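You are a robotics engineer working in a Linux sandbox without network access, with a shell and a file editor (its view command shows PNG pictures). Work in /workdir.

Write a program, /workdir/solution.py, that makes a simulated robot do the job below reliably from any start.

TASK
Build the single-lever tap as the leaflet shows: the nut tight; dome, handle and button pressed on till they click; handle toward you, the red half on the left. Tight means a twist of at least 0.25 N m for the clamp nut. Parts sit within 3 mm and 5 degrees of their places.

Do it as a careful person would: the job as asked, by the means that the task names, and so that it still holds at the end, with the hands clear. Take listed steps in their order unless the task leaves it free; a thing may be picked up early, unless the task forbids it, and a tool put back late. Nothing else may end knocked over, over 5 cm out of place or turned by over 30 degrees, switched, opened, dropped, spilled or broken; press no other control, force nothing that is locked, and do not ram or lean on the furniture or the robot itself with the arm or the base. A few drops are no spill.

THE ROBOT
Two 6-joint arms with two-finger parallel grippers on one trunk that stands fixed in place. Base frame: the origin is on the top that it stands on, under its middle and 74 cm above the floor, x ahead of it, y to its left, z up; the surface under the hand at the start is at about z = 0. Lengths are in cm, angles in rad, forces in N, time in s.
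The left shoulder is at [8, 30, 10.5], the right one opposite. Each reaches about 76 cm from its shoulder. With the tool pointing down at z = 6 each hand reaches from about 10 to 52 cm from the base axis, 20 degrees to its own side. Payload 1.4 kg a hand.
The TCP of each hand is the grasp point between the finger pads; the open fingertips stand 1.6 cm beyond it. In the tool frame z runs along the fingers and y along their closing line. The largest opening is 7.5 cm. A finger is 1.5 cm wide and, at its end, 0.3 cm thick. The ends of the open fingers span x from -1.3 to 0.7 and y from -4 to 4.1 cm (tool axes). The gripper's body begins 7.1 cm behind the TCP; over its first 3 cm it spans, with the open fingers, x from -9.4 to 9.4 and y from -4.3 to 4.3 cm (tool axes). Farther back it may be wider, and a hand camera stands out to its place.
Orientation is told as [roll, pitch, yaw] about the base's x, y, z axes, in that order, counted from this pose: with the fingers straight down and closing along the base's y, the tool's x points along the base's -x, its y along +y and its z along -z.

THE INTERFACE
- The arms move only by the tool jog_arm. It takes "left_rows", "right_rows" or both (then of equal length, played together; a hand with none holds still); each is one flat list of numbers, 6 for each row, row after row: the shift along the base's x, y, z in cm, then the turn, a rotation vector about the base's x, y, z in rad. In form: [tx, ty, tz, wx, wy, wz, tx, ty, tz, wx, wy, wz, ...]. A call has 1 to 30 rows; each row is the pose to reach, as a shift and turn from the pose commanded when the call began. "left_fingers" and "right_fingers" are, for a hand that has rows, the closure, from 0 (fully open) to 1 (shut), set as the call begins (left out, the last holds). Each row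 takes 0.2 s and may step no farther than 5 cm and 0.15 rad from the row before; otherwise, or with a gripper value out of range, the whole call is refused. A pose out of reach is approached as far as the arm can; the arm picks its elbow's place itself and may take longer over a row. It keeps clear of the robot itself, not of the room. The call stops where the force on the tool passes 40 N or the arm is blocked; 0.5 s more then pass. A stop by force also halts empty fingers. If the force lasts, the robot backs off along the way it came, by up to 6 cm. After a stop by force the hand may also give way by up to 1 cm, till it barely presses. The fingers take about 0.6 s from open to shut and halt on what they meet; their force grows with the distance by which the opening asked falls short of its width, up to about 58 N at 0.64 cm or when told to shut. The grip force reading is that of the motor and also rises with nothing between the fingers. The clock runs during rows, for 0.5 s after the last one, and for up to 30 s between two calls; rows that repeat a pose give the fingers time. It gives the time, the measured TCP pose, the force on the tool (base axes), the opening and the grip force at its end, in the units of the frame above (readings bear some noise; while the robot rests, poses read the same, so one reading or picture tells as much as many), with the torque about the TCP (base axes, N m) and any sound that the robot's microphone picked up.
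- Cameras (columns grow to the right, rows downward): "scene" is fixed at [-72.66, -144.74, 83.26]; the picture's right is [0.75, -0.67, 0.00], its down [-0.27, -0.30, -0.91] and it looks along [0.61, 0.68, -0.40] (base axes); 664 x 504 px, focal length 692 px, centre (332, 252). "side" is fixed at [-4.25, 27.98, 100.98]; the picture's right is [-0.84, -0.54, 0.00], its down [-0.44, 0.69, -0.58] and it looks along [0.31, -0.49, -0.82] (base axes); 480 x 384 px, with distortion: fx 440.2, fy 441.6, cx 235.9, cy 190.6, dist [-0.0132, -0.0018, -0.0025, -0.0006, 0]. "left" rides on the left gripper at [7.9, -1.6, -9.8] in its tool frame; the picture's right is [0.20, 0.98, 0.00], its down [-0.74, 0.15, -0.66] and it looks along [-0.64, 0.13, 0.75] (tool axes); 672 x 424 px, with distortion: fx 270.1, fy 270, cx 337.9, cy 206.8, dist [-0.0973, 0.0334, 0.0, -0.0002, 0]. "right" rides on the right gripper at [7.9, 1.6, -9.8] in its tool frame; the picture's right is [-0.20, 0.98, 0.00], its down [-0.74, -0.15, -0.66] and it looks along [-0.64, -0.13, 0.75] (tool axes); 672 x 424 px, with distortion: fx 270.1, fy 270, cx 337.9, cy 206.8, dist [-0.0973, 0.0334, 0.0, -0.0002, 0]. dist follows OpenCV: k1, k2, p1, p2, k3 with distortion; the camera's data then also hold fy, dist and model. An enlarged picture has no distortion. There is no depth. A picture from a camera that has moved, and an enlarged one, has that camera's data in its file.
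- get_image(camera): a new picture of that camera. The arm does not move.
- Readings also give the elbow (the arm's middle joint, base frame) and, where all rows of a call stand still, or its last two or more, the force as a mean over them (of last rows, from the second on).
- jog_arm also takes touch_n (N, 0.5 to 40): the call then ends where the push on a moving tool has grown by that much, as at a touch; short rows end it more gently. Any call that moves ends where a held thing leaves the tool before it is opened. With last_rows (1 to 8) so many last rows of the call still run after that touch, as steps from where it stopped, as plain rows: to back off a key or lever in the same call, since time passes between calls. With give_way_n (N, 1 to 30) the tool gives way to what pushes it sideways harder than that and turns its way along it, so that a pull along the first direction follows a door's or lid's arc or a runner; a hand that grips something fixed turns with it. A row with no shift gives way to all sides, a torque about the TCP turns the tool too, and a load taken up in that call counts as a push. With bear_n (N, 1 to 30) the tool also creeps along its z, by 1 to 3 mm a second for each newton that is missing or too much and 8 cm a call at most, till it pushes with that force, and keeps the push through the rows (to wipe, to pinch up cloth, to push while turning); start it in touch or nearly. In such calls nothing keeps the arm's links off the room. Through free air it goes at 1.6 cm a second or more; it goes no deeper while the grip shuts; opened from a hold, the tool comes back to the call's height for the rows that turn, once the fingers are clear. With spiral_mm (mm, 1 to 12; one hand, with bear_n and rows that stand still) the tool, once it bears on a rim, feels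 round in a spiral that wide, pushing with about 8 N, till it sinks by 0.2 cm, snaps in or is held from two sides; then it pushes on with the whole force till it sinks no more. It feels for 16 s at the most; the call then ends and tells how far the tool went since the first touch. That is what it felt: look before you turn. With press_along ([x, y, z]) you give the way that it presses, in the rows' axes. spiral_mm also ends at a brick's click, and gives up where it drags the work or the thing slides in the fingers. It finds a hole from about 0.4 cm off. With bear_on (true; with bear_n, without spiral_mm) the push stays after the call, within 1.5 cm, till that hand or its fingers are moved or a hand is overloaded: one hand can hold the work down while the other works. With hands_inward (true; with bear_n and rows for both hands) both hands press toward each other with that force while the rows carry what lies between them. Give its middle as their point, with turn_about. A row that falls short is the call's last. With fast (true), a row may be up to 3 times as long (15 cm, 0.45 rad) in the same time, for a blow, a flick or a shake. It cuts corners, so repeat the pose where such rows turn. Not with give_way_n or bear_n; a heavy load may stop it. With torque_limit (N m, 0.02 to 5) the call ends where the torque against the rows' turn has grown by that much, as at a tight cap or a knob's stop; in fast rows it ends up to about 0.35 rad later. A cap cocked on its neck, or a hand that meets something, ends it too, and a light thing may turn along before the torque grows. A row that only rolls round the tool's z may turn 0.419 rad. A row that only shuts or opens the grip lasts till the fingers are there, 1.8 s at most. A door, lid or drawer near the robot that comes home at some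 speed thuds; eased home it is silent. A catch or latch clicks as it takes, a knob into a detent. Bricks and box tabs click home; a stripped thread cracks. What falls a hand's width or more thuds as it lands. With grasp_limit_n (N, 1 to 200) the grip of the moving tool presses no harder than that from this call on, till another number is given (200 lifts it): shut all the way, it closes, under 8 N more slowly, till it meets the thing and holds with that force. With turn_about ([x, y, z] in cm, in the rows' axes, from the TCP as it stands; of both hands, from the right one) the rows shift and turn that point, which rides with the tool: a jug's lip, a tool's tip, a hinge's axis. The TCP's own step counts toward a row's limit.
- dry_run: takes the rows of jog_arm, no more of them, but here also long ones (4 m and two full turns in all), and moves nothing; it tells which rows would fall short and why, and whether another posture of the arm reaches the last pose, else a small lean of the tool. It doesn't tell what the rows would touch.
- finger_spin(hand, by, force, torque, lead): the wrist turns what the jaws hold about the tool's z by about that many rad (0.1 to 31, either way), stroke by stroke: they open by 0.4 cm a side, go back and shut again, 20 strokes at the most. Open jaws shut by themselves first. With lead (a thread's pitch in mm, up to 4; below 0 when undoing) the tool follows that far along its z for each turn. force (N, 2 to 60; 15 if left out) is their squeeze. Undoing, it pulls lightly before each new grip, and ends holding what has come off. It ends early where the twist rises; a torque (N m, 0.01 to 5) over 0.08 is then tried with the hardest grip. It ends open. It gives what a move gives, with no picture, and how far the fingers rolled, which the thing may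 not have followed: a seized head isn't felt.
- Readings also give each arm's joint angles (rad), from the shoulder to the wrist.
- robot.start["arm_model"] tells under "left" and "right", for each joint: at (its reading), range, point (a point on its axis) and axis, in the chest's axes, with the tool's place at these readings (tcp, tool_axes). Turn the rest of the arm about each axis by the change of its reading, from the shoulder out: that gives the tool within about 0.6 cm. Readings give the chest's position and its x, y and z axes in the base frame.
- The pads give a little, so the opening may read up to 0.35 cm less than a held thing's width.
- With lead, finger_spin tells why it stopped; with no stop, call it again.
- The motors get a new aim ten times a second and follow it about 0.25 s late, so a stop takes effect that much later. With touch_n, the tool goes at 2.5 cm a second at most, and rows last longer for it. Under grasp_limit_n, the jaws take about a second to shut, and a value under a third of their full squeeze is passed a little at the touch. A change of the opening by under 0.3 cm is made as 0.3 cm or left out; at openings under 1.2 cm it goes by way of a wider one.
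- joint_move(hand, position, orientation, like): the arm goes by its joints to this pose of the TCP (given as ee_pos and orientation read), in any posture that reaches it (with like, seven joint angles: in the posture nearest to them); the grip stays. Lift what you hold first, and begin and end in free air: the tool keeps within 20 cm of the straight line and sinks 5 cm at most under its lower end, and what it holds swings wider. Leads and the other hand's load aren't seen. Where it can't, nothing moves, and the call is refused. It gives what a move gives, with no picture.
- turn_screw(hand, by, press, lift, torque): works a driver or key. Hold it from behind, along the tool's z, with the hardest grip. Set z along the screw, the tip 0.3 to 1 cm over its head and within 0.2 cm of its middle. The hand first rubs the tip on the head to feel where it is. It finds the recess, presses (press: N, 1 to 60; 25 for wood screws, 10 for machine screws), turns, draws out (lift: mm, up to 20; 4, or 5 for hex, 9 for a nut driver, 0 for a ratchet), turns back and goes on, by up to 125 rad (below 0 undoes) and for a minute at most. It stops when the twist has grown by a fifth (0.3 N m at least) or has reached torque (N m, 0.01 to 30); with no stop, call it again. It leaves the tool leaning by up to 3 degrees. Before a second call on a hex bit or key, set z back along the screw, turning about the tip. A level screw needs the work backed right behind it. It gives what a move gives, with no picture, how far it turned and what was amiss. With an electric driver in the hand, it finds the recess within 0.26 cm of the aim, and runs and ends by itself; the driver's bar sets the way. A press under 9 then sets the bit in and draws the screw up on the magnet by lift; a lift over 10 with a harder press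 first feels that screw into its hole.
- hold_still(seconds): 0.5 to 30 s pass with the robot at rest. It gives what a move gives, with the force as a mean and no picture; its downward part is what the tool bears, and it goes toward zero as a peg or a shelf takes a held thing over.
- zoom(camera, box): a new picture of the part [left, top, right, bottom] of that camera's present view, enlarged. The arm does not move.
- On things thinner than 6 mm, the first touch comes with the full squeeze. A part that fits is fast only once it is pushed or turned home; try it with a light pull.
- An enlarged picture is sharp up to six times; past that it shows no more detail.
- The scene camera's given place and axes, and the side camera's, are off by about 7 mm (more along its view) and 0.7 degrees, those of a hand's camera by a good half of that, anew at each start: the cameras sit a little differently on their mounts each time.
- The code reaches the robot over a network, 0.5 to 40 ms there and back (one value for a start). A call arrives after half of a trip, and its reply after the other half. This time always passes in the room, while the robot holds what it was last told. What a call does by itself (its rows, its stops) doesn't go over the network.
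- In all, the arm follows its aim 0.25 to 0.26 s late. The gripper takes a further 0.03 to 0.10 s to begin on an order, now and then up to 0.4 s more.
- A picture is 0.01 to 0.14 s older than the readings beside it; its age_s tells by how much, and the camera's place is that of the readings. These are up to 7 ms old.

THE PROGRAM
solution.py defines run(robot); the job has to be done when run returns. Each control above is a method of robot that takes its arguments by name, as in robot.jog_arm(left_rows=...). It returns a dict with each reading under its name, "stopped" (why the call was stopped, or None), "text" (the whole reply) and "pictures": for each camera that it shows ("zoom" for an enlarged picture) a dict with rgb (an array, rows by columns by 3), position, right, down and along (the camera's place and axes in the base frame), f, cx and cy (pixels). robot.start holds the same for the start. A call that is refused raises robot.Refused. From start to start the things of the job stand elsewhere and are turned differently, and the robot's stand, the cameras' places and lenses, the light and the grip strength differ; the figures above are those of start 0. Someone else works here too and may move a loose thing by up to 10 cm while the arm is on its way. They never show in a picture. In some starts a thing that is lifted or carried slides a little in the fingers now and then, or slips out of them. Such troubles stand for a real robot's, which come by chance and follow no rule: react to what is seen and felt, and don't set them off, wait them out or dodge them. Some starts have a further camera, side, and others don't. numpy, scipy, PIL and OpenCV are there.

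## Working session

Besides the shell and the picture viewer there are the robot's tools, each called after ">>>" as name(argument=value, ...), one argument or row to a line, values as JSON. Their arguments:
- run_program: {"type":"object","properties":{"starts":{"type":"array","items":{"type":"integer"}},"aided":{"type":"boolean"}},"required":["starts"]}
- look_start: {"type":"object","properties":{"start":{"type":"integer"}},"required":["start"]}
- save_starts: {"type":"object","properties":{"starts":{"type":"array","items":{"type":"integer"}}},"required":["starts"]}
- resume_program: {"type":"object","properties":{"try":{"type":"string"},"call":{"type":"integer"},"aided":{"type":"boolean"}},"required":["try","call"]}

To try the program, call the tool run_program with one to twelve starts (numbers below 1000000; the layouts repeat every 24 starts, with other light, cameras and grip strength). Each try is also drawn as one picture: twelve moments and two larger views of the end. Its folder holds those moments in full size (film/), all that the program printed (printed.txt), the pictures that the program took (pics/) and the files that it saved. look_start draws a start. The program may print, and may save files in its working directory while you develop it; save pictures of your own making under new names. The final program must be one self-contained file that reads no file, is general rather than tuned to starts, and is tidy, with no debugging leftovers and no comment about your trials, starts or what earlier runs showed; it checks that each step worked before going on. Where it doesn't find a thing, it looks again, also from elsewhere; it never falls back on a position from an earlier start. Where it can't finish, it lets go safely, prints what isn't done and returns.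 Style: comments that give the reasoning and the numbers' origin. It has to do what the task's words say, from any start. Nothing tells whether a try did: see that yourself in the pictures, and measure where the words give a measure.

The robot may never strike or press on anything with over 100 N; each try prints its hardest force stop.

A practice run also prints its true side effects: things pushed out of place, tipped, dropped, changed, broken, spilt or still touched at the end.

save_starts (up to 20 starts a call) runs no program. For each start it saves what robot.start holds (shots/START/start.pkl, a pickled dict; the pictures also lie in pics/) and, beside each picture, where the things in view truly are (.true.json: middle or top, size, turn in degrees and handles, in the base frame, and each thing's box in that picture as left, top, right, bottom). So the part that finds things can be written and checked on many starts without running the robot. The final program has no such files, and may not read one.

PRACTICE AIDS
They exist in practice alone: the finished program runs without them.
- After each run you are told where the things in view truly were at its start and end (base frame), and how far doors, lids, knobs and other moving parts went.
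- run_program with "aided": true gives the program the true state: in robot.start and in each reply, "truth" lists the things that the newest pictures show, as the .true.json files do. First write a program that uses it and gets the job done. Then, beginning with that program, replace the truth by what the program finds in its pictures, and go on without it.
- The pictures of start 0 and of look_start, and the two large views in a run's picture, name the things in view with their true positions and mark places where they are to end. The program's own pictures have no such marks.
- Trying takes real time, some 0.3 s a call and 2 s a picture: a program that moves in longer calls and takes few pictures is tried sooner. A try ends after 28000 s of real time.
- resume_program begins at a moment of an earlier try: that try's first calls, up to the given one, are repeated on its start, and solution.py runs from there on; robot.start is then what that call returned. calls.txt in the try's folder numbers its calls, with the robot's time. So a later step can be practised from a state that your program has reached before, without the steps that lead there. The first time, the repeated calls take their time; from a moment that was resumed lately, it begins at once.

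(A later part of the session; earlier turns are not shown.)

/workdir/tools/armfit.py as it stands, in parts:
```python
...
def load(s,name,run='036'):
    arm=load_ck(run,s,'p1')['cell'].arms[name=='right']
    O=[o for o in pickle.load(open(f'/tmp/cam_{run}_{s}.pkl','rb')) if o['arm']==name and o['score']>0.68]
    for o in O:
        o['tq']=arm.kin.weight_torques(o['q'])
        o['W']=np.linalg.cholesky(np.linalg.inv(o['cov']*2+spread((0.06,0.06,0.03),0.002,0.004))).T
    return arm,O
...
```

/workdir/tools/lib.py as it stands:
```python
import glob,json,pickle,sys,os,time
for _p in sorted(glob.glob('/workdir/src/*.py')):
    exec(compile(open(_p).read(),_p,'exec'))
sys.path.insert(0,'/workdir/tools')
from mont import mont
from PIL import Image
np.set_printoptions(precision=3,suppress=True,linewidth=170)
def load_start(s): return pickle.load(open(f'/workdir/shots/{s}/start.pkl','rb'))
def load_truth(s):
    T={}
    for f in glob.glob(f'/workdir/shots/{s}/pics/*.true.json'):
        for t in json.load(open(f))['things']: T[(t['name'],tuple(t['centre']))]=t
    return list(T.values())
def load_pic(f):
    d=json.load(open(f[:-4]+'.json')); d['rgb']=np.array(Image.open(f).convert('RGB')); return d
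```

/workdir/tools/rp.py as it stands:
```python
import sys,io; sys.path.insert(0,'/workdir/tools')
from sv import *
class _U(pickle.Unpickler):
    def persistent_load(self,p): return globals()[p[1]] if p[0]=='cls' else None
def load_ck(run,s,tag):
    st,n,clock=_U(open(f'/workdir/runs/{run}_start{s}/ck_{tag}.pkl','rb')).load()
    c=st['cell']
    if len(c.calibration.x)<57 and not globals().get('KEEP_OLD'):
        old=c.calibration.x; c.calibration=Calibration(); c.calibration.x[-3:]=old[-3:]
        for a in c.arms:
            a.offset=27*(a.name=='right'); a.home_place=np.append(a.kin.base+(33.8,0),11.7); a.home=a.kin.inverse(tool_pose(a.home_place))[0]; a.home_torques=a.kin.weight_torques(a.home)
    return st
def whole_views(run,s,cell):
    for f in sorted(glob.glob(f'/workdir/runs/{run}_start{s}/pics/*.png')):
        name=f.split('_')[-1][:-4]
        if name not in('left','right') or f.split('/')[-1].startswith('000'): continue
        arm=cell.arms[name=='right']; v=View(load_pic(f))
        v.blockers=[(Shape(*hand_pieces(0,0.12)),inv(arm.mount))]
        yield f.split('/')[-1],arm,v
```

View /tmp/m2.png

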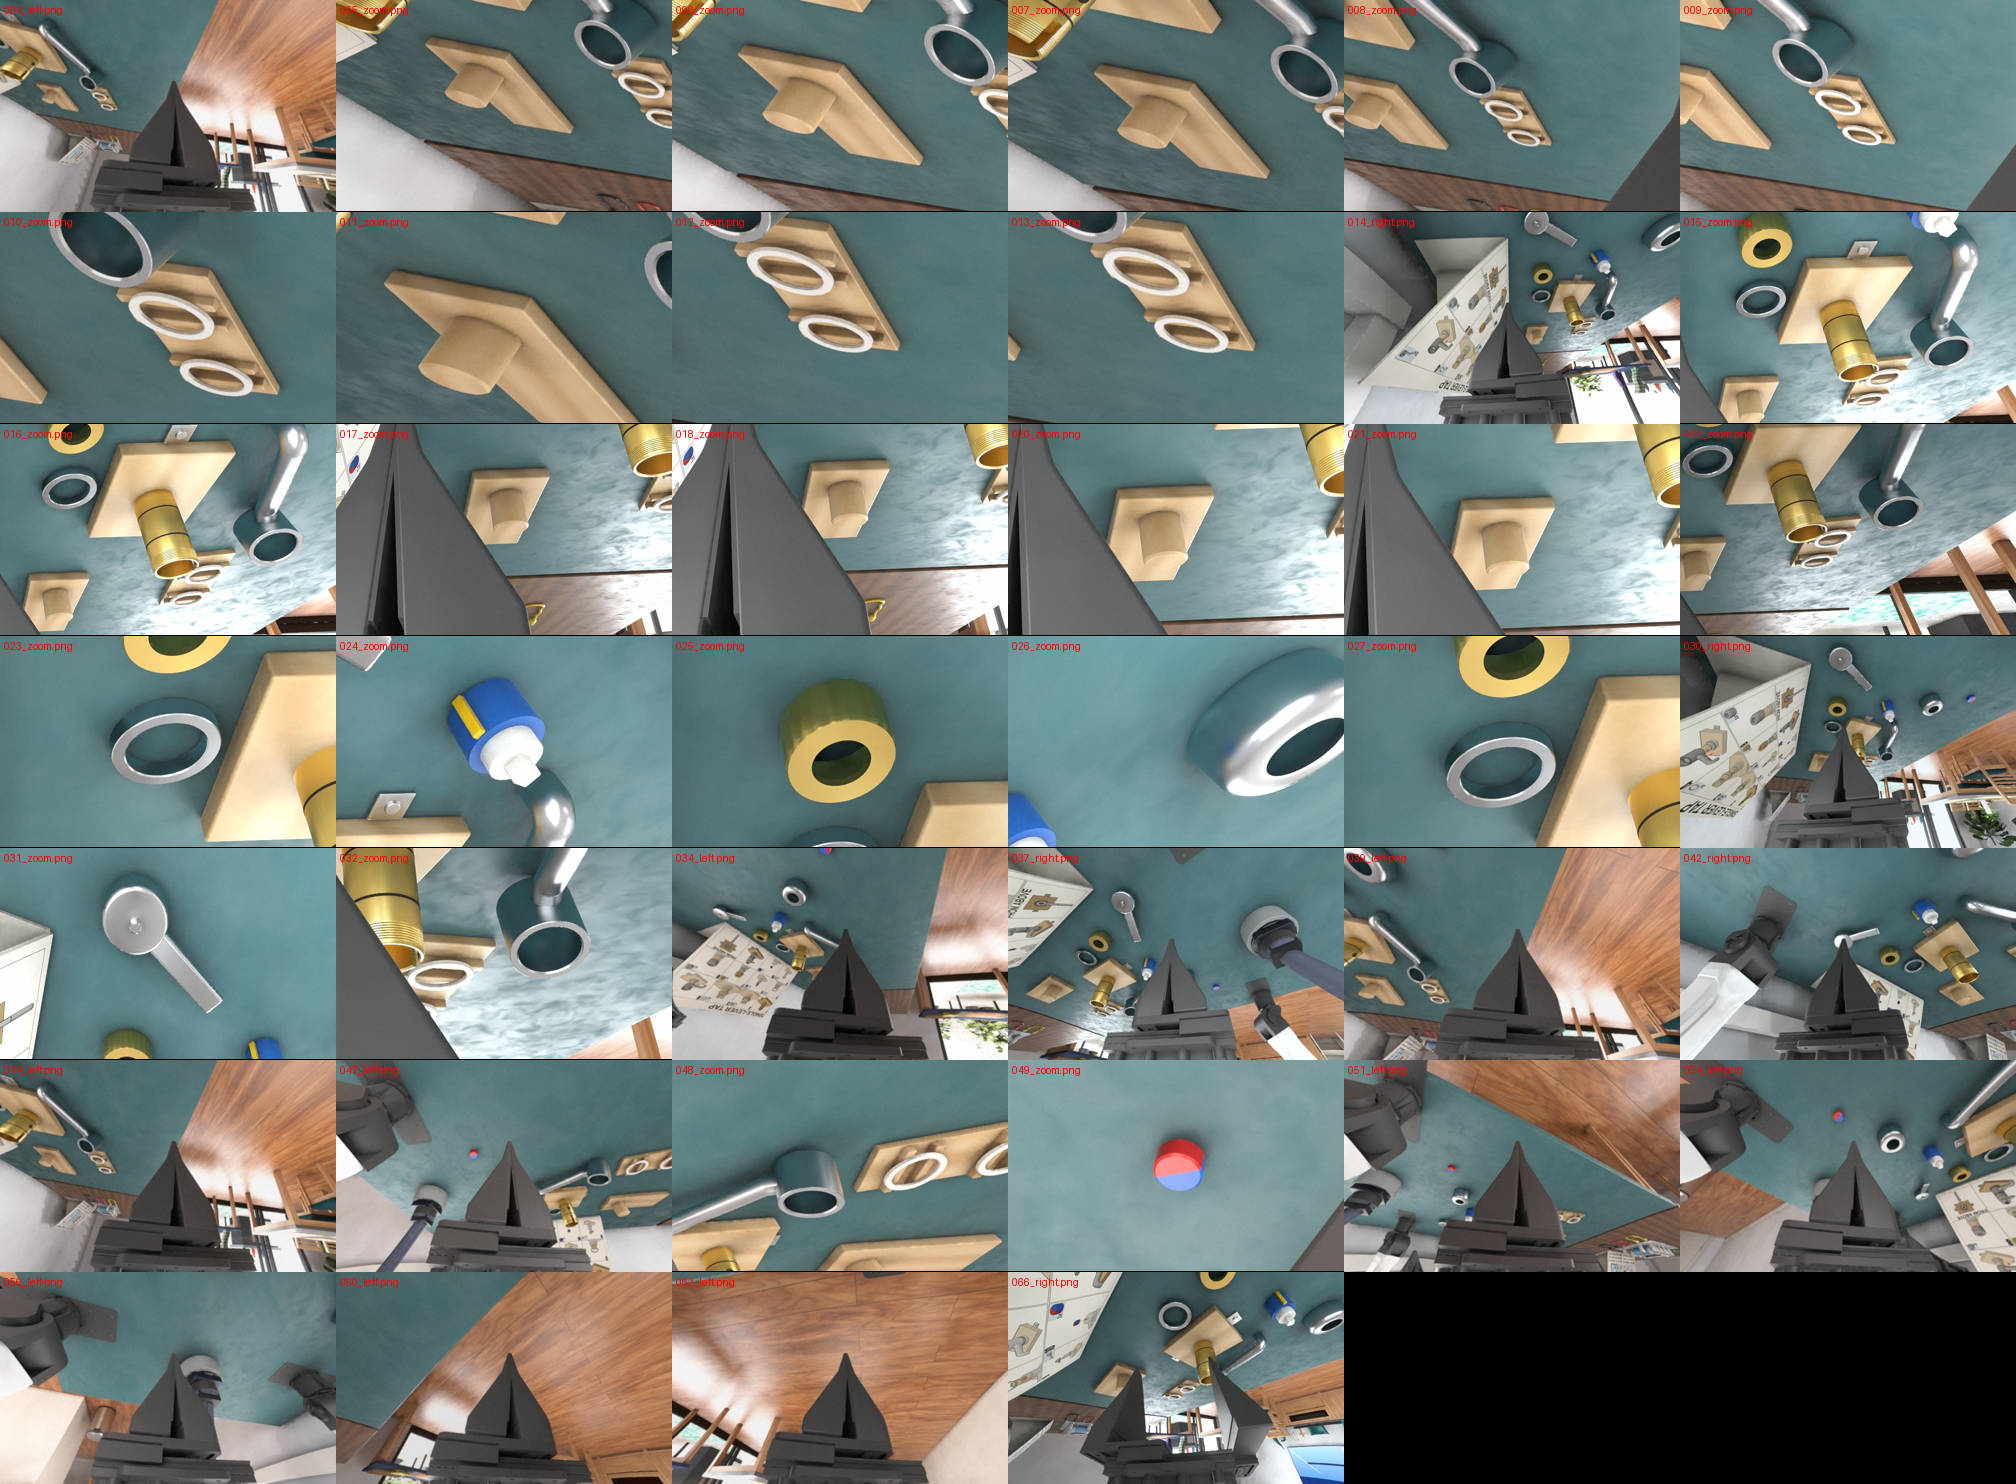

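>>> save_starts(
  starts=[7026],
)

```text
shots/7026: start.pkl, pics/000_scene.true.json, pics/000_right.true.json, pics/000_left.true.json, pics/000_side.true.json
```

```bash
cd /workdir; cat tools/replay.py | head -80; ls tools; cat exp/dev.py | head -120; cat runs/053_start7026/pics/004_left.json
```

```text
"""views of a run with the calibration of a checkpoint"""
import sys; sys.path.insert(0,'/workdir/tools')
from bundle import *
def nominal(arm):
    s=arm.side
    axes = np.array([[0.203 * s, 0.979, 0], [-0.738, 0.153 * s, -0.657], [-0.643, 0.133 * s, 0.754]])
    return pose(Rotation.from_matrix(axes.T).as_matrix(), (7.9, -1.63 * s, -9.77))
def stage(cell,arm,whole,pic,opening=7.5):
    """sets the readings from the whole picture `whole` (same posture) and makes arm.look give `pic`"""
    T=View(load_pic(whole)).T@inv(nominal(arm)); r=dict(cell.readings)
    r[arm.name+'_ee_pos']=T[:3,3]; r[arm.name+'_orientation']=Rotation.from_matrix(T[:3,:3]@TOOL_DOWN.T).as_euler('xyz'); r[arm.name+'_opening']=opening
    cell.readings=r; p=load_pic(pic)
    cell.call=lambda name,**k: dict(pictures={'zoom':p,arm.name:p},text='')
armfit.py
build.py
bundle.py
calib.py
ed.py
exq.py
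exs.py
inhand.py
lib.py
lint.py
mont.py
ov.py
plans.py
replay.py
rp.py
shapes0.py
sm.py
stack.py
sv.py
taps.json
truecam.py
weigh.py
import pickle, os, time, sys, json, glob
np.set_printoptions(precision=2,suppress=True,linewidth=200)
START=int(os.getcwd().split('start')[-1].split('_')[0]) if 'start' in os.getcwd() else 0
_out=open('out.txt','w'); _S={'n':0,'k':0,'cell':None}
def say(*a):
    c=_S['cell']; print('[%d %.0fs]'%(_S['n'],c.readings['clock'] if c else 0),*a,file=_out,flush=True)
def g6(d): return np.r_[d[:3],np.degrees(d[3:])].round(2)
_call=Cell.call
def call(self,name,**k):
    _S['cell']=self; r=_call(self,name,**k); _S['n']+=1
    if 'truth' in r: _S['truth']=r['truth']
    extra=[l for l in r['text'].splitlines() if not l.startswith(('left_','right_','chest','clock','left joints','right joints'))]
    if extra and name not in('zoom','get_image','dry_run'): say('  TEXT',name,' | '.join(extra)[:300])
    return r
Cell.call=call
def overlay(view,bodies,tag):
    im=view.rgb.copy()
    for sh,T in bodies:
        e=view.edge_points(sh,T,4)
        for (u,v) in e['uv']:
            im[int(v+.5),int(u+.5)]=(255,0,255)
    _S['k']+=1; cv2.imwrite('o%03d_%03d_%s.jpg'%(_S['k'],_S['n'],tag),im[...,::-1],[cv2.IMWRITE_JPEG_QUALITY,92])
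def logged(name,show):
    f=globals()[name]
    def g(*a,**k):
        r=f(*a,**k); show(r,*a,**k); return r
    globals()[name]=g
def keep(view,sh,f,name,text=''):
    say('   fit',name,'score %.2f n %d surprise %.0f'%(f.score,f.count,f.surprise),g6(gap(f.T,f.prior)),text,'o%d'%(_S['k']+1))
    overlay(view,[(sh,f.T)],name.replace(' ',''))
def miss(kind,T):
    c=lambda T: apply(T,(7.6,0,4.5)) if kind=='spout' else apply(T,(7,0,0)) if kind=='peg board' else T[:3,3]
    L=[true_pose_of(t) for t in saved_truth(START) if KINDS[t['name']]==kind]
    if not L: return 0,0
    B=min(L,key=lambda B:norm(c(B)-c(T)))
    if kind=='spout' and abs(B[2,2])<.5: return norm((c(B)-c(T))[:2]),math.degrees(tilt_of(T)-tilt_of(B))
    return norm((c(B)-c(T))[:2]),math.degrees(wrap(math.atan2(T[1,0],T[0,0])-math.atan2(B[1,0],B[0,0])))
_search=search; _S['quiet']=0
def search(view,shape,poses,covariance,others=(),keep_=2,**k):
    f=_search(view,shape,poses,covariance,others,k.get('keep',keep_))
    if not _S['quiet']: keep(view,shape,f,next((k[0] for k,s in _shapes.items() if s is shape),'tap'))
    return f
def quiet(name):
    f=globals()[name]
    def g(*a,**k):
        _S['quiet']+=1
        try: return f(*a,**k)
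        finally: _S['quiet']-=1
    globals()[name]=g
quiet('examine'); quiet('check_known'); quiet('search_by_hub')
logged('search_by_hub',lambda f,view,kind,*a: keep(view,shape_of(kind),f,kind))
logged('rated',lambda f,sight,kind,fit,*a: hasattr(f,'view') and keep(f.view,shape_of(kind),f,kind,'col %.2f share %.2f EX q %.2f range %.0f off %.1f yaw %.0f'%(f.colour,f.share,f.quality,norm(f.T[:3,3]-f.view.eye),*miss(kind,f.T))))
logged('offers',lambda r,cell,arm,sight,kind,rests,bar: r and say('   offers',kind,['%.2f/%.2f off %.0f'%(f.quality,f.colour,miss(kind,f.T)[0]) for f in r]))
def _known(r,cell,arm,sight): _S['sight']=sight
logged('check_known',_known)
def _scan(r,cell,arm,*a,**k):
    v=_S['sight'].view; b=v.blockers; v.blockers=b[:2]
    overlay(v,[(sh,v.T@A) for sh,A in b[2:]],'scan')
    say('SCAN',arm.name,arm.read_angles(),'missing',[t.kind for t in cell.things if not t.sure],'o%d'%_S['k'])
logged('scan',_scan)
KINDS={'base ring':'base ring','glide ring':'glide ring','tap spout':'spout','tap cartridge':'cartridge','clamp nut':'nut','dome cover':'dome','tap handle':'handle','red and blue button':'button','single-lever tap leaflet':'leaflet','peg board':'peg board','ribbed board':'ribbed board'}
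def true_pose_of(t):
    k=KINDS[t['name']]; c=np.array(t['centre']); yaw=math.radians(t['yaw'])
    if k=='leaflet': return flat_pose(c[0],c[1],0,yaw)@flat_pose(0,-9.65,0,-math.pi/2)
    if k=='peg board': return flat_pose(c[0],c[1],0,yaw)@flat_pose(7,0,0,math.pi)
    if k=='ribbed board': return flat_pose(c[0],c[1],0,yaw)
    R=rot([0,0,yaw-math.pi/2])
    if k=='spout':
        R=R@rot([0,math.radians(t['tilt']),0]); return pose(R,c-R@[7.6,0,4.5])
    if k=='handle': c=c-R@[3.1,0,0]
    return pose(R,(c[0],c[1],t['foot_top_z'][0]))
def saved_truth(s):
    T={}
    for f in glob.glob(f'/workdir/shots/{s%24}/pics/*.true.json'):
        for t in json.load(open(f))['things']: T[(t['name'],tuple(t['centre']))]=t
    return list(T.values())
def show_truth(name=''):
    for t in _S.get('truth',[]):
        if name in t['name']: say('   TRUE',t['name'],t['centre'],'yaw',t['yaw'],'tilt',t['tilt'],t['foot_top_z'])
import io
class _P(pickle.Pickler):
    def persistent_id(self,o):
        if isinstance(o,type) and globals().get(o.__name__) is o: return ('cls',o.__name__)
        if o is _S.get('robot'): return ('robot',)
class _U(pickle.Unpickler):
    def persistent_load(self,p): return globals()[p[1]] if p[0]=='cls' else _S['robot']
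def checkpoint(tag,state):
    with open('ck_%s.pkl'%tag,'wb') as f: _P(f).dump((state,_S['n'],_S['cell'].readings['clock']))
    say('CHECKPOINT',tag,'call',_S['n'])
def resumed(robot):
    """the state of the checkpoint named in /workdir/resume.txt, if this is a resumed try"""
    _S['robot']=robot
    if robot.start.get('clock',1)==0: return None
    state,_S['n'],clock=_U(open('/workdir/'+open('/workdir/resume.txt').read().strip(),'rb')).load()
    return state
{"position": [12.32, 28.19, 28.1], "right": [-0.186, 0.98, -0.0704], "down": [0.4721, 0.152, 0.8683], "along": [0.8617, 0.1283, -0.491], "f": 270.1, "cx": 337.9, "cy": 206.8, "fy": 270.0, "dist": [-0.0973, 0.0334, 0.0, -0.0002, 0], "model": "radial", "age_s": 0.03}
```

```bash
cd /workdir; python - <<'E'
import json,glob
for s in (7026,18):
    seen=set()
    for f in glob.glob(f'shots/{s}/pics/*.true.json'):
        for t in json.load(open(f))['things']:
            if t['name'] not in seen:
                seen.add(t['name']); 
                if 'spout' in t['name'] or 'board' in t['name']: print(s,{k:v for k,v in t.items() if k!='box'})
E
grep -h "spout" runs/05[0-2]_start{5010,5034,5058,5082,5106,5130}/out.txt 2>/dev/null | grep -E "EX q|offers" | head -40; cat tools/bundle.py; cat tools/sv.py | head -60
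```

```text
7026 {'name': 'tap spout', 'centre': [42.8, 5.3, 2.6], 'size': [5.3, 20.5, 9.0], 'yaw': -66.0, 'tilt': 20, 'foot_top_z': [-5.2, 10.4]}
7026 {'name': 'ribbed board', 'centre': [67.0, 8.2, 0.8], 'size': [17.0, 7.0, 1.6], 'yaw': -171.0, 'tilt': 0, 'foot_top_z': [0.0, 1.6]}
7026 {'name': 'peg board', 'centre': [74.5, -14.0, 2.9], 'size': [22.0, 9.0, 5.8], 'yaw': -180.0, 'tilt': 0, 'foot_top_z': [0.0, 5.8]}
18 {'name': 'tap spout', 'centre': [42.8, 5.3, 2.6], 'size': [5.3, 20.5, 9.0], 'yaw': -66.0, 'tilt': 20, 'foot_top_z': [-5.2, 10.4]}
18 {'name': 'ribbed board', 'centre': [67.0, 8.2, 0.8], 'size': [17.0, 7.0, 1.6], 'yaw': -171.0, 'tilt': 0, 'foot_top_z': [0.0, 1.6]}
18 {'name': 'peg board', 'centre': [74.5, -14.0, 2.9], 'size': [22.0, 9.0, 5.8], 'yaw': -180.0, 'tilt': 0, 'foot_top_z': [0.0, 5.8]}
[7 6s]    offers spout ['0.55/0.68 off 1']
[8 6s]    fit spout score 0.66 n 335 surprise 0 [-0.29 -0.11 -0.07  0.09 -0.65  0.94] col 0.71 share 1.00 EX q 0.68 range 52 off 0.2 yaw -4 o5
[13 6s]    offers spout ['0.65/0.64 off 17', '0.58/0.65 off 8']
[14 6s]    fit spout score 0.74 n 141 surprise 6 [-1.23 -2.46 -1.11 -0.82  2.26 -1.29] col 0.42 share 0.72 EX q 0.27 range 67 off 15.3 yaw 12 o11
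[15 6s]    fit spout score 0.54 n 190 surprise 12 [ 4.07 -1.66  1.34  2.09  0.33 -0.83] col 0.56 share 1.00 EX q 0.45 range 65 off 13.3 yaw 20 o12
[24 14s]    offers spout ['0.61/0.72 off 0']
[25 14s]    fit spout score 0.67 n 345 surprise 0 [ 0.05  0.03 -0.05 -0.89  1.99 -2.28] col 0.78 share 1.00 EX q 0.72 range 52 off 0.6 yaw -0 o21
[8 6s]    offers spout ['0.65/0.79 off 1']
[9 6s]    fit spout score 0.67 n 353 surprise 1 [-0.46  0.22  0.24 -0.87  2.78 -3.14] col 0.82 share 1.00 EX q 0.73 range 51 off 0.5 yaw -2 o6
[6 6s]    offers spout ['0.59/0.73 off 1']
[7 6s]    fit spout score 0.64 n 341 surprise 0 [-0.36  0.1   0.11 -0.33  0.73 -0.65] col 0.74 share 1.00 EX q 0.66 range 52 off 0.6 yaw -2 o4
[10 6s]    offers spout ['0.65/0.72 off 19', '0.63/0.57 off 17']
[11 6s]    fit spout score 0.67 n 141 surprise 8 [-3.04  0.37 -1.31  2.19  2.08 -1.76] col 0.43 share 0.78 EX q 0.29 range 66 off 16.1 yaw 13 o8
[12 6s]    fit spout score 0.75 n 147 surprise 4 [-1.24 -1.97 -0.78  0.15  0.84 -1.51] col 0.49 share 0.81 EX q 0.59 range 67 off 15.9 yaw 12 o9
[19 14s]    offers spout ['0.86/0.90 off 1', '0.65/0.68 off 8']
[20 14s]    fit spout score 0.92 n 254 surprise 0 [-0.2  -0.25  0.18 -1.55  1.94  1.29] col 0.89 share 0.98 EX q 1.00 range 60 off 0.3 yaw 1 o16
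[21 14s]    fit spout score 0.59 n 149 surprise 12 [3.15 1.01 1.7  2.4  1.66 1.06] col 0.46 share 0.82 EX q 0.33 range 68 off 12.3 yaw 28 o17
[8 6s]    offers spout ['0.72/0.64 off 0']
[9 6s]    fit spout score 0.81 n 339 surprise 2 [ 0.03  0.18  0.1  -0.67  4.74 -5.26] col 0.61 share 1.00 EX q 0.77 range 53 off 0.5 yaw -3 o6
[5 6s]    offers spout ['0.58/0.65 off 16', '0.58/0.58 off 24']
[6 6s]    fit spout score 0.55 n 193 surprise 0 [ 0.47  0.08 -0.36  0.09 -0.03  0.05] col 0.73 share 1.00 EX q 0.57 range 62 off 16.8 yaw -29 o3
[7 6s]    fit spout score 0.48 n 139 surprise 2 [-0.67  2.07 -2.33  2.51  0.57 -0.05] col 0.34 share 1.00 EX q -0.01 range 56 off 23.4 yaw 131 o4
[11 6s]    offers spout ['0.66/0.73 off 9', '0.52/0.73 off 10']
[12 6s]    fit spout score 0.66 n 170 surprise 3 [ 2.28 -2.11  0.4  -0.27 -1.08 -1.  ] col 0.57 share 0.85 EX q 0.59 range 65 off 12.0 yaw -9 o9
[13 6s]    fit spout score 0.50 n 303 surprise 0 [-0.3  -0.25 -0.03  2.46 -1.49 -0.66] col 0.69 share 0.94 EX q 0.50 range 67 off 9.4 yaw -42 o10
[23 13s]    offers spout ['0.53/0.67 off 19']
[24 13s]    fit spout score 0.50 n 214 surprise 1 [-0.36  1.3  -0.28  0.68  0.53 -0.87] col 0.53 share 1.00 EX q 0.45 range 51 off 19.0 yaw 144 o20
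[28 16s]    offers spout ['0.55/0.55 off 1']
[29 16s]    fit spout score 0.67 n 353 surprise 0 [ 0.08  0.06  0.22 -0.76  1.05 -1.29] col 0.48 share 1.00 EX q 0.51 range 49 off 1.1 yaw 1 o24
[35 19s]    offers spout ['0.57/0.71 off 17', '0.48/0.75 off 8']
[36 19s]    fit spout score 0.48 n 203 surprise 5 [ 1.44  1.23  0.99 -2.43 -1.49  1.25] col 0.61 share 0.91 EX q 0.44 range 61 off 19.2 yaw 162 o30
[37 19s]    fit spout score 0.53 n 238 surprise 5 [ 2.11 -1.48  0.61  3.03  1.82 -2.19] col 0.66 share 0.96 EX q 0.50 range 65 off 9.9 yaw 3 o31
[44 28s]    offers spout ['0.46/0.65 off 38', '0.37/0.65 off 41']
[45 28s]    fit spout score 0.41 n 120 surprise 3 [ 1.45  0.66  0.35  4.17  0.61 -7.76] col 0.54 share 0.77 EX q 0.35 range 67 off 37.1 yaw -104 o37
[46 28s]    fit spout score 0.33 n 156 surprise 2 [ 0.65  0.72 -0.69  3.46  0.67 -0.1 ] col 0.66 share 0.72 EX q 0.31 range 72 off 40.6 yaw -105 o38
[59 49s]    offers spout ['0.63/0.61 off 1', '0.55/0.53 off 29']
[60 49s]    fit spout score 0.81 n 335 surprise 1 [-0.41 -0.03  0.38  1.92  1.5  -1.08] col 0.55 share 1.00 EX q 0.73 range 48 off 0.2 yaw -1 o48
[61 49s]    fit spout score 0.62 n 112 surprise 1 [ 0.1   0.16  0.42 -2.87 -1.66 -1.6 ] col 0.53 share 0.61 EX q 0.45 range 58 off 28.6 yaw 159 o49
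[6 6s]    offers spout ['0.74/0.77 off 0']
[7 6s]    fit spout score 0.77 n 343 surprise 0 [-0.14  0.19  0.13  0.88 -0.81  1.85] col 0.76 share 1.00 EX q 0.82 range 52 off 0.4 yaw -3 o4
"""in-hand pictures of a kind, with the pose in camera axes"""
import sys,re; sys.path.insert(0,'/workdir/tools')
from rp import *
def pic_files(d):
    calls=[int(l.split()[0]) for l in open(d+'/calls.txt') if re.search('zoom|get_image',l)]
    fs=[f for f in sorted(glob.glob(d+'/pics/*.png'),key=lambda f:int(f.split('/')[-1].split('_')[0])) if '/000_' not in f]
    return dict(zip(calls,fs)) if len(calls)==len(fs) else {}
def in_hand_views(kind,runs,per=3):
    out=[]
    for d in runs:
        run,s=d.split('/')[-1].split('_start')
        try: cell=load_ck(run,s,'p1')['cell']; W=[json.loads(l) for l in open(d+'/weigh.txt')]
        except Exception: continue
        P=pic_files(d)
        L=open(d+'/out.txt').read().splitlines(); got=[]; g=None
        for i,l in enumerate(L):
            n=int(l[1:].split()[0]) if l.startswith('[') else 0
            if 'gripped True' in l: g=n; op=float(l.split()[4])
            if 'LET_GO' in l or 'SETBACK' in l: g=None
            if g and 'fit %s score'%kind in l and not any(n==x[0] for x in got):
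                w=[w for w in W if w['kind']==kind and w['n']>g]
                if w: got.append((n,g,op,w[0]))
        for g in sorted({x[1] for x in got}):
            for n,_,op,w in [x for x in got if x[1]==g][:per]:
                if n not in P: continue
                arm=cell.arms[w['arm']=='right']; v=View(load_pic(P[n]),arm.mount)
                v.blockers=[(Shape(*hand_pieces(op,0.12)),inv(arm.mount))]
                out.append(dict(name=f'{run}_{s}_{n}',grip=f'{run}_{s}_{g}',view=v,T=np.array(w['in_hand']),op=op,arm=w['arm']))
    return out
def draw(view,shape,T,spacing=4):
    im=view.rgb.copy(); e=view.edge_points(shape,T,spacing)
    im=cv2.resize(im,None,fx=2,fy=2,interpolation=cv2.INTER_CUBIC)
    for (u,v),s in zip(e['uv'],e['strong']): cv2.circle(im,(int((2*u+0.5)*16),int((2*v+0.5)*16)),14,(255,0,255) if s else (0,255,0),-1,cv2.LINE_AA,4)
    return im
def edge_ids(view,shape,T,spacing):
    """edge_points plus the vertex pair and share of each point"""
    e=view.edge_points(shape,T,spacing)
    if len(e['P'])==0: return e
    A,B=shape.vertices[shape.edges[:,0]],shape.vertices[shape.edges[:,1]]
    d=B-A; t=np.clip(((e['P'][:,None]-A)*d).sum(2)/np.maximum((d*d).sum(1),1e-12),0,1)
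    k=np.linalg.norm(A+t[...,None]*d-e['P'][:,None],axis=2).argmin(1)
    e['a'],e['b'],e['t']=shape.edges[k,0],shape.edges[k,1],t[np.arange(len(k)),k][:,None]
    return e
def adjust(V,make,p0,sigma,reaches=(8,6,5,4,3,3,2,2),cov=None,verbose=True):
    names=list(p0); p=np.array([p0[k] for k in names],float); pp=p.copy(); S=np.diag(1/np.array([sigma[k] for k in names])**2)
    for v in V: v.setdefault('T0',v['T'].copy())
    cov=cov if cov is not None else np.diag(np.array([0.3,0.05,0.3,0.02,0.06,0.04])**2); K=np.linalg.inv(cov)
    for reach in reaches:
        shape=Shape(*make(dict(zip(names,p))))
        dV=np.array([(np.concatenate([x[0] for x in make(dict(zip(names,p+1e-4*np.eye(len(p))[j])))])-shape.vertices)/1e-4 for j in range(len(p))])
        H=S.copy(); g=-S@(p-pp); back=[]; sc=[]
        for v in V:
            view=v['view']; T=v['T']; e=edge_ids(view,shape,T,4.)
            if len(e['P'])<30: continue
            r=max(2,int(round(reach*view.f/600)))
            off,clear=nearest_edges(view,e['uv'],e['normal'],r)
            W=apply(T,e['P']); J=pixel_jacobian(view,W,e['normal'],T[:3,3])
            dP=dV[:,e['a']]*(1-e['t'])+dV[:,e['b']]*e['t']
            Jp=np.einsum('jnk,nk->nj',dP@T[:3,:3].T,J[:,:3])
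            wt=np.where(e['strong'],1,.4); w=wt*clear/(1+(off/(0.3*r))**2)/4
            v['score']=(wt*np.minimum(clear/.4,1)*(abs(off)<view.tolerance)).sum()/wt.sum(); sc.append(v['score'])
            A=J.T@(J*w[:,None])+K; B=J.T@(Jp*w[:,None]); a=J.T@(w*off)-K@gap(T,v['T0'])
            Ai=np.linalg.inv(A); H+=Jp.T@(Jp*w[:,None])-B.T@Ai@B; g+=Jp.T@(w*off)-B.T@Ai@a; back.append((v,Ai,B,a))
        dp=np.linalg.solve(H,g); p+=dp
        for v,Ai,B,a in back: v['T']=nudged(v['T'],Ai@(a-B@dp))
        if verbose: print(reach,'score %.3f'%np.mean(sc),' '.join(f'{k}={x:.3f}' for k,x in zip(names,p)))
    print('sd',' '.join(f'{k}={x:.3f}' for k,x in zip(names,np.sqrt(np.diag(np.linalg.inv(H))))))
    return dict(zip(names,p))
import sys; sys.path.insert(0,'/workdir/tools')
from lib import *
def load_survey(s):
    f=sorted(glob.glob(f'/workdir/runs/*_start{s}/survey.pkl'))[-1]
    return pickle.load(open(f,'rb'))
if __name__=='__main__':
    s=int(sys.argv[1]); st,log=load_survey(s)
    ims=[p['rgb'][::-1,::-1] for c,t,p,r in log if t==sys.argv[2]]
    print([(c,t) for c,t,p,r in log])
    H,W=ims[0].shape[:2]; cols=3
    while len(ims)%cols: ims.append(ims[0]*0)
    M=np.vstack([np.hstack(ims[i:i+cols]) for i in range(0,len(ims),cols)])
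    Image.fromarray(M).save('/tmp/m.png')
src=open('/workdir/exp/dev.py').read()
exec(src[src.index('KINDS='):src.index('def show_truth')])
class FakeRobot:
    def __init__(s,start): s.start=start
def survey_views(s,tags='AB',cal=True):
    """yields (cell, arm, tag, view) with the cell's readings set to those of the picture"""
    st,log=load_survey(s); cell=Cell(FakeRobot(st))
    for a in cell.arms: a.fit_mount(st['pictures'][a.name])
    for c,t,p,r in log:
        if t not in tags: continue
        cell.readings=r; arm=cell.arms[c=='right']; T=arm.true_pose(); cell.calibration.fade(arm,1.)
        cell.robot.get_image=lambda camera,p=p: dict(pictures={camera:p},text='')
        yield cell,arm,t,arm.look()
```

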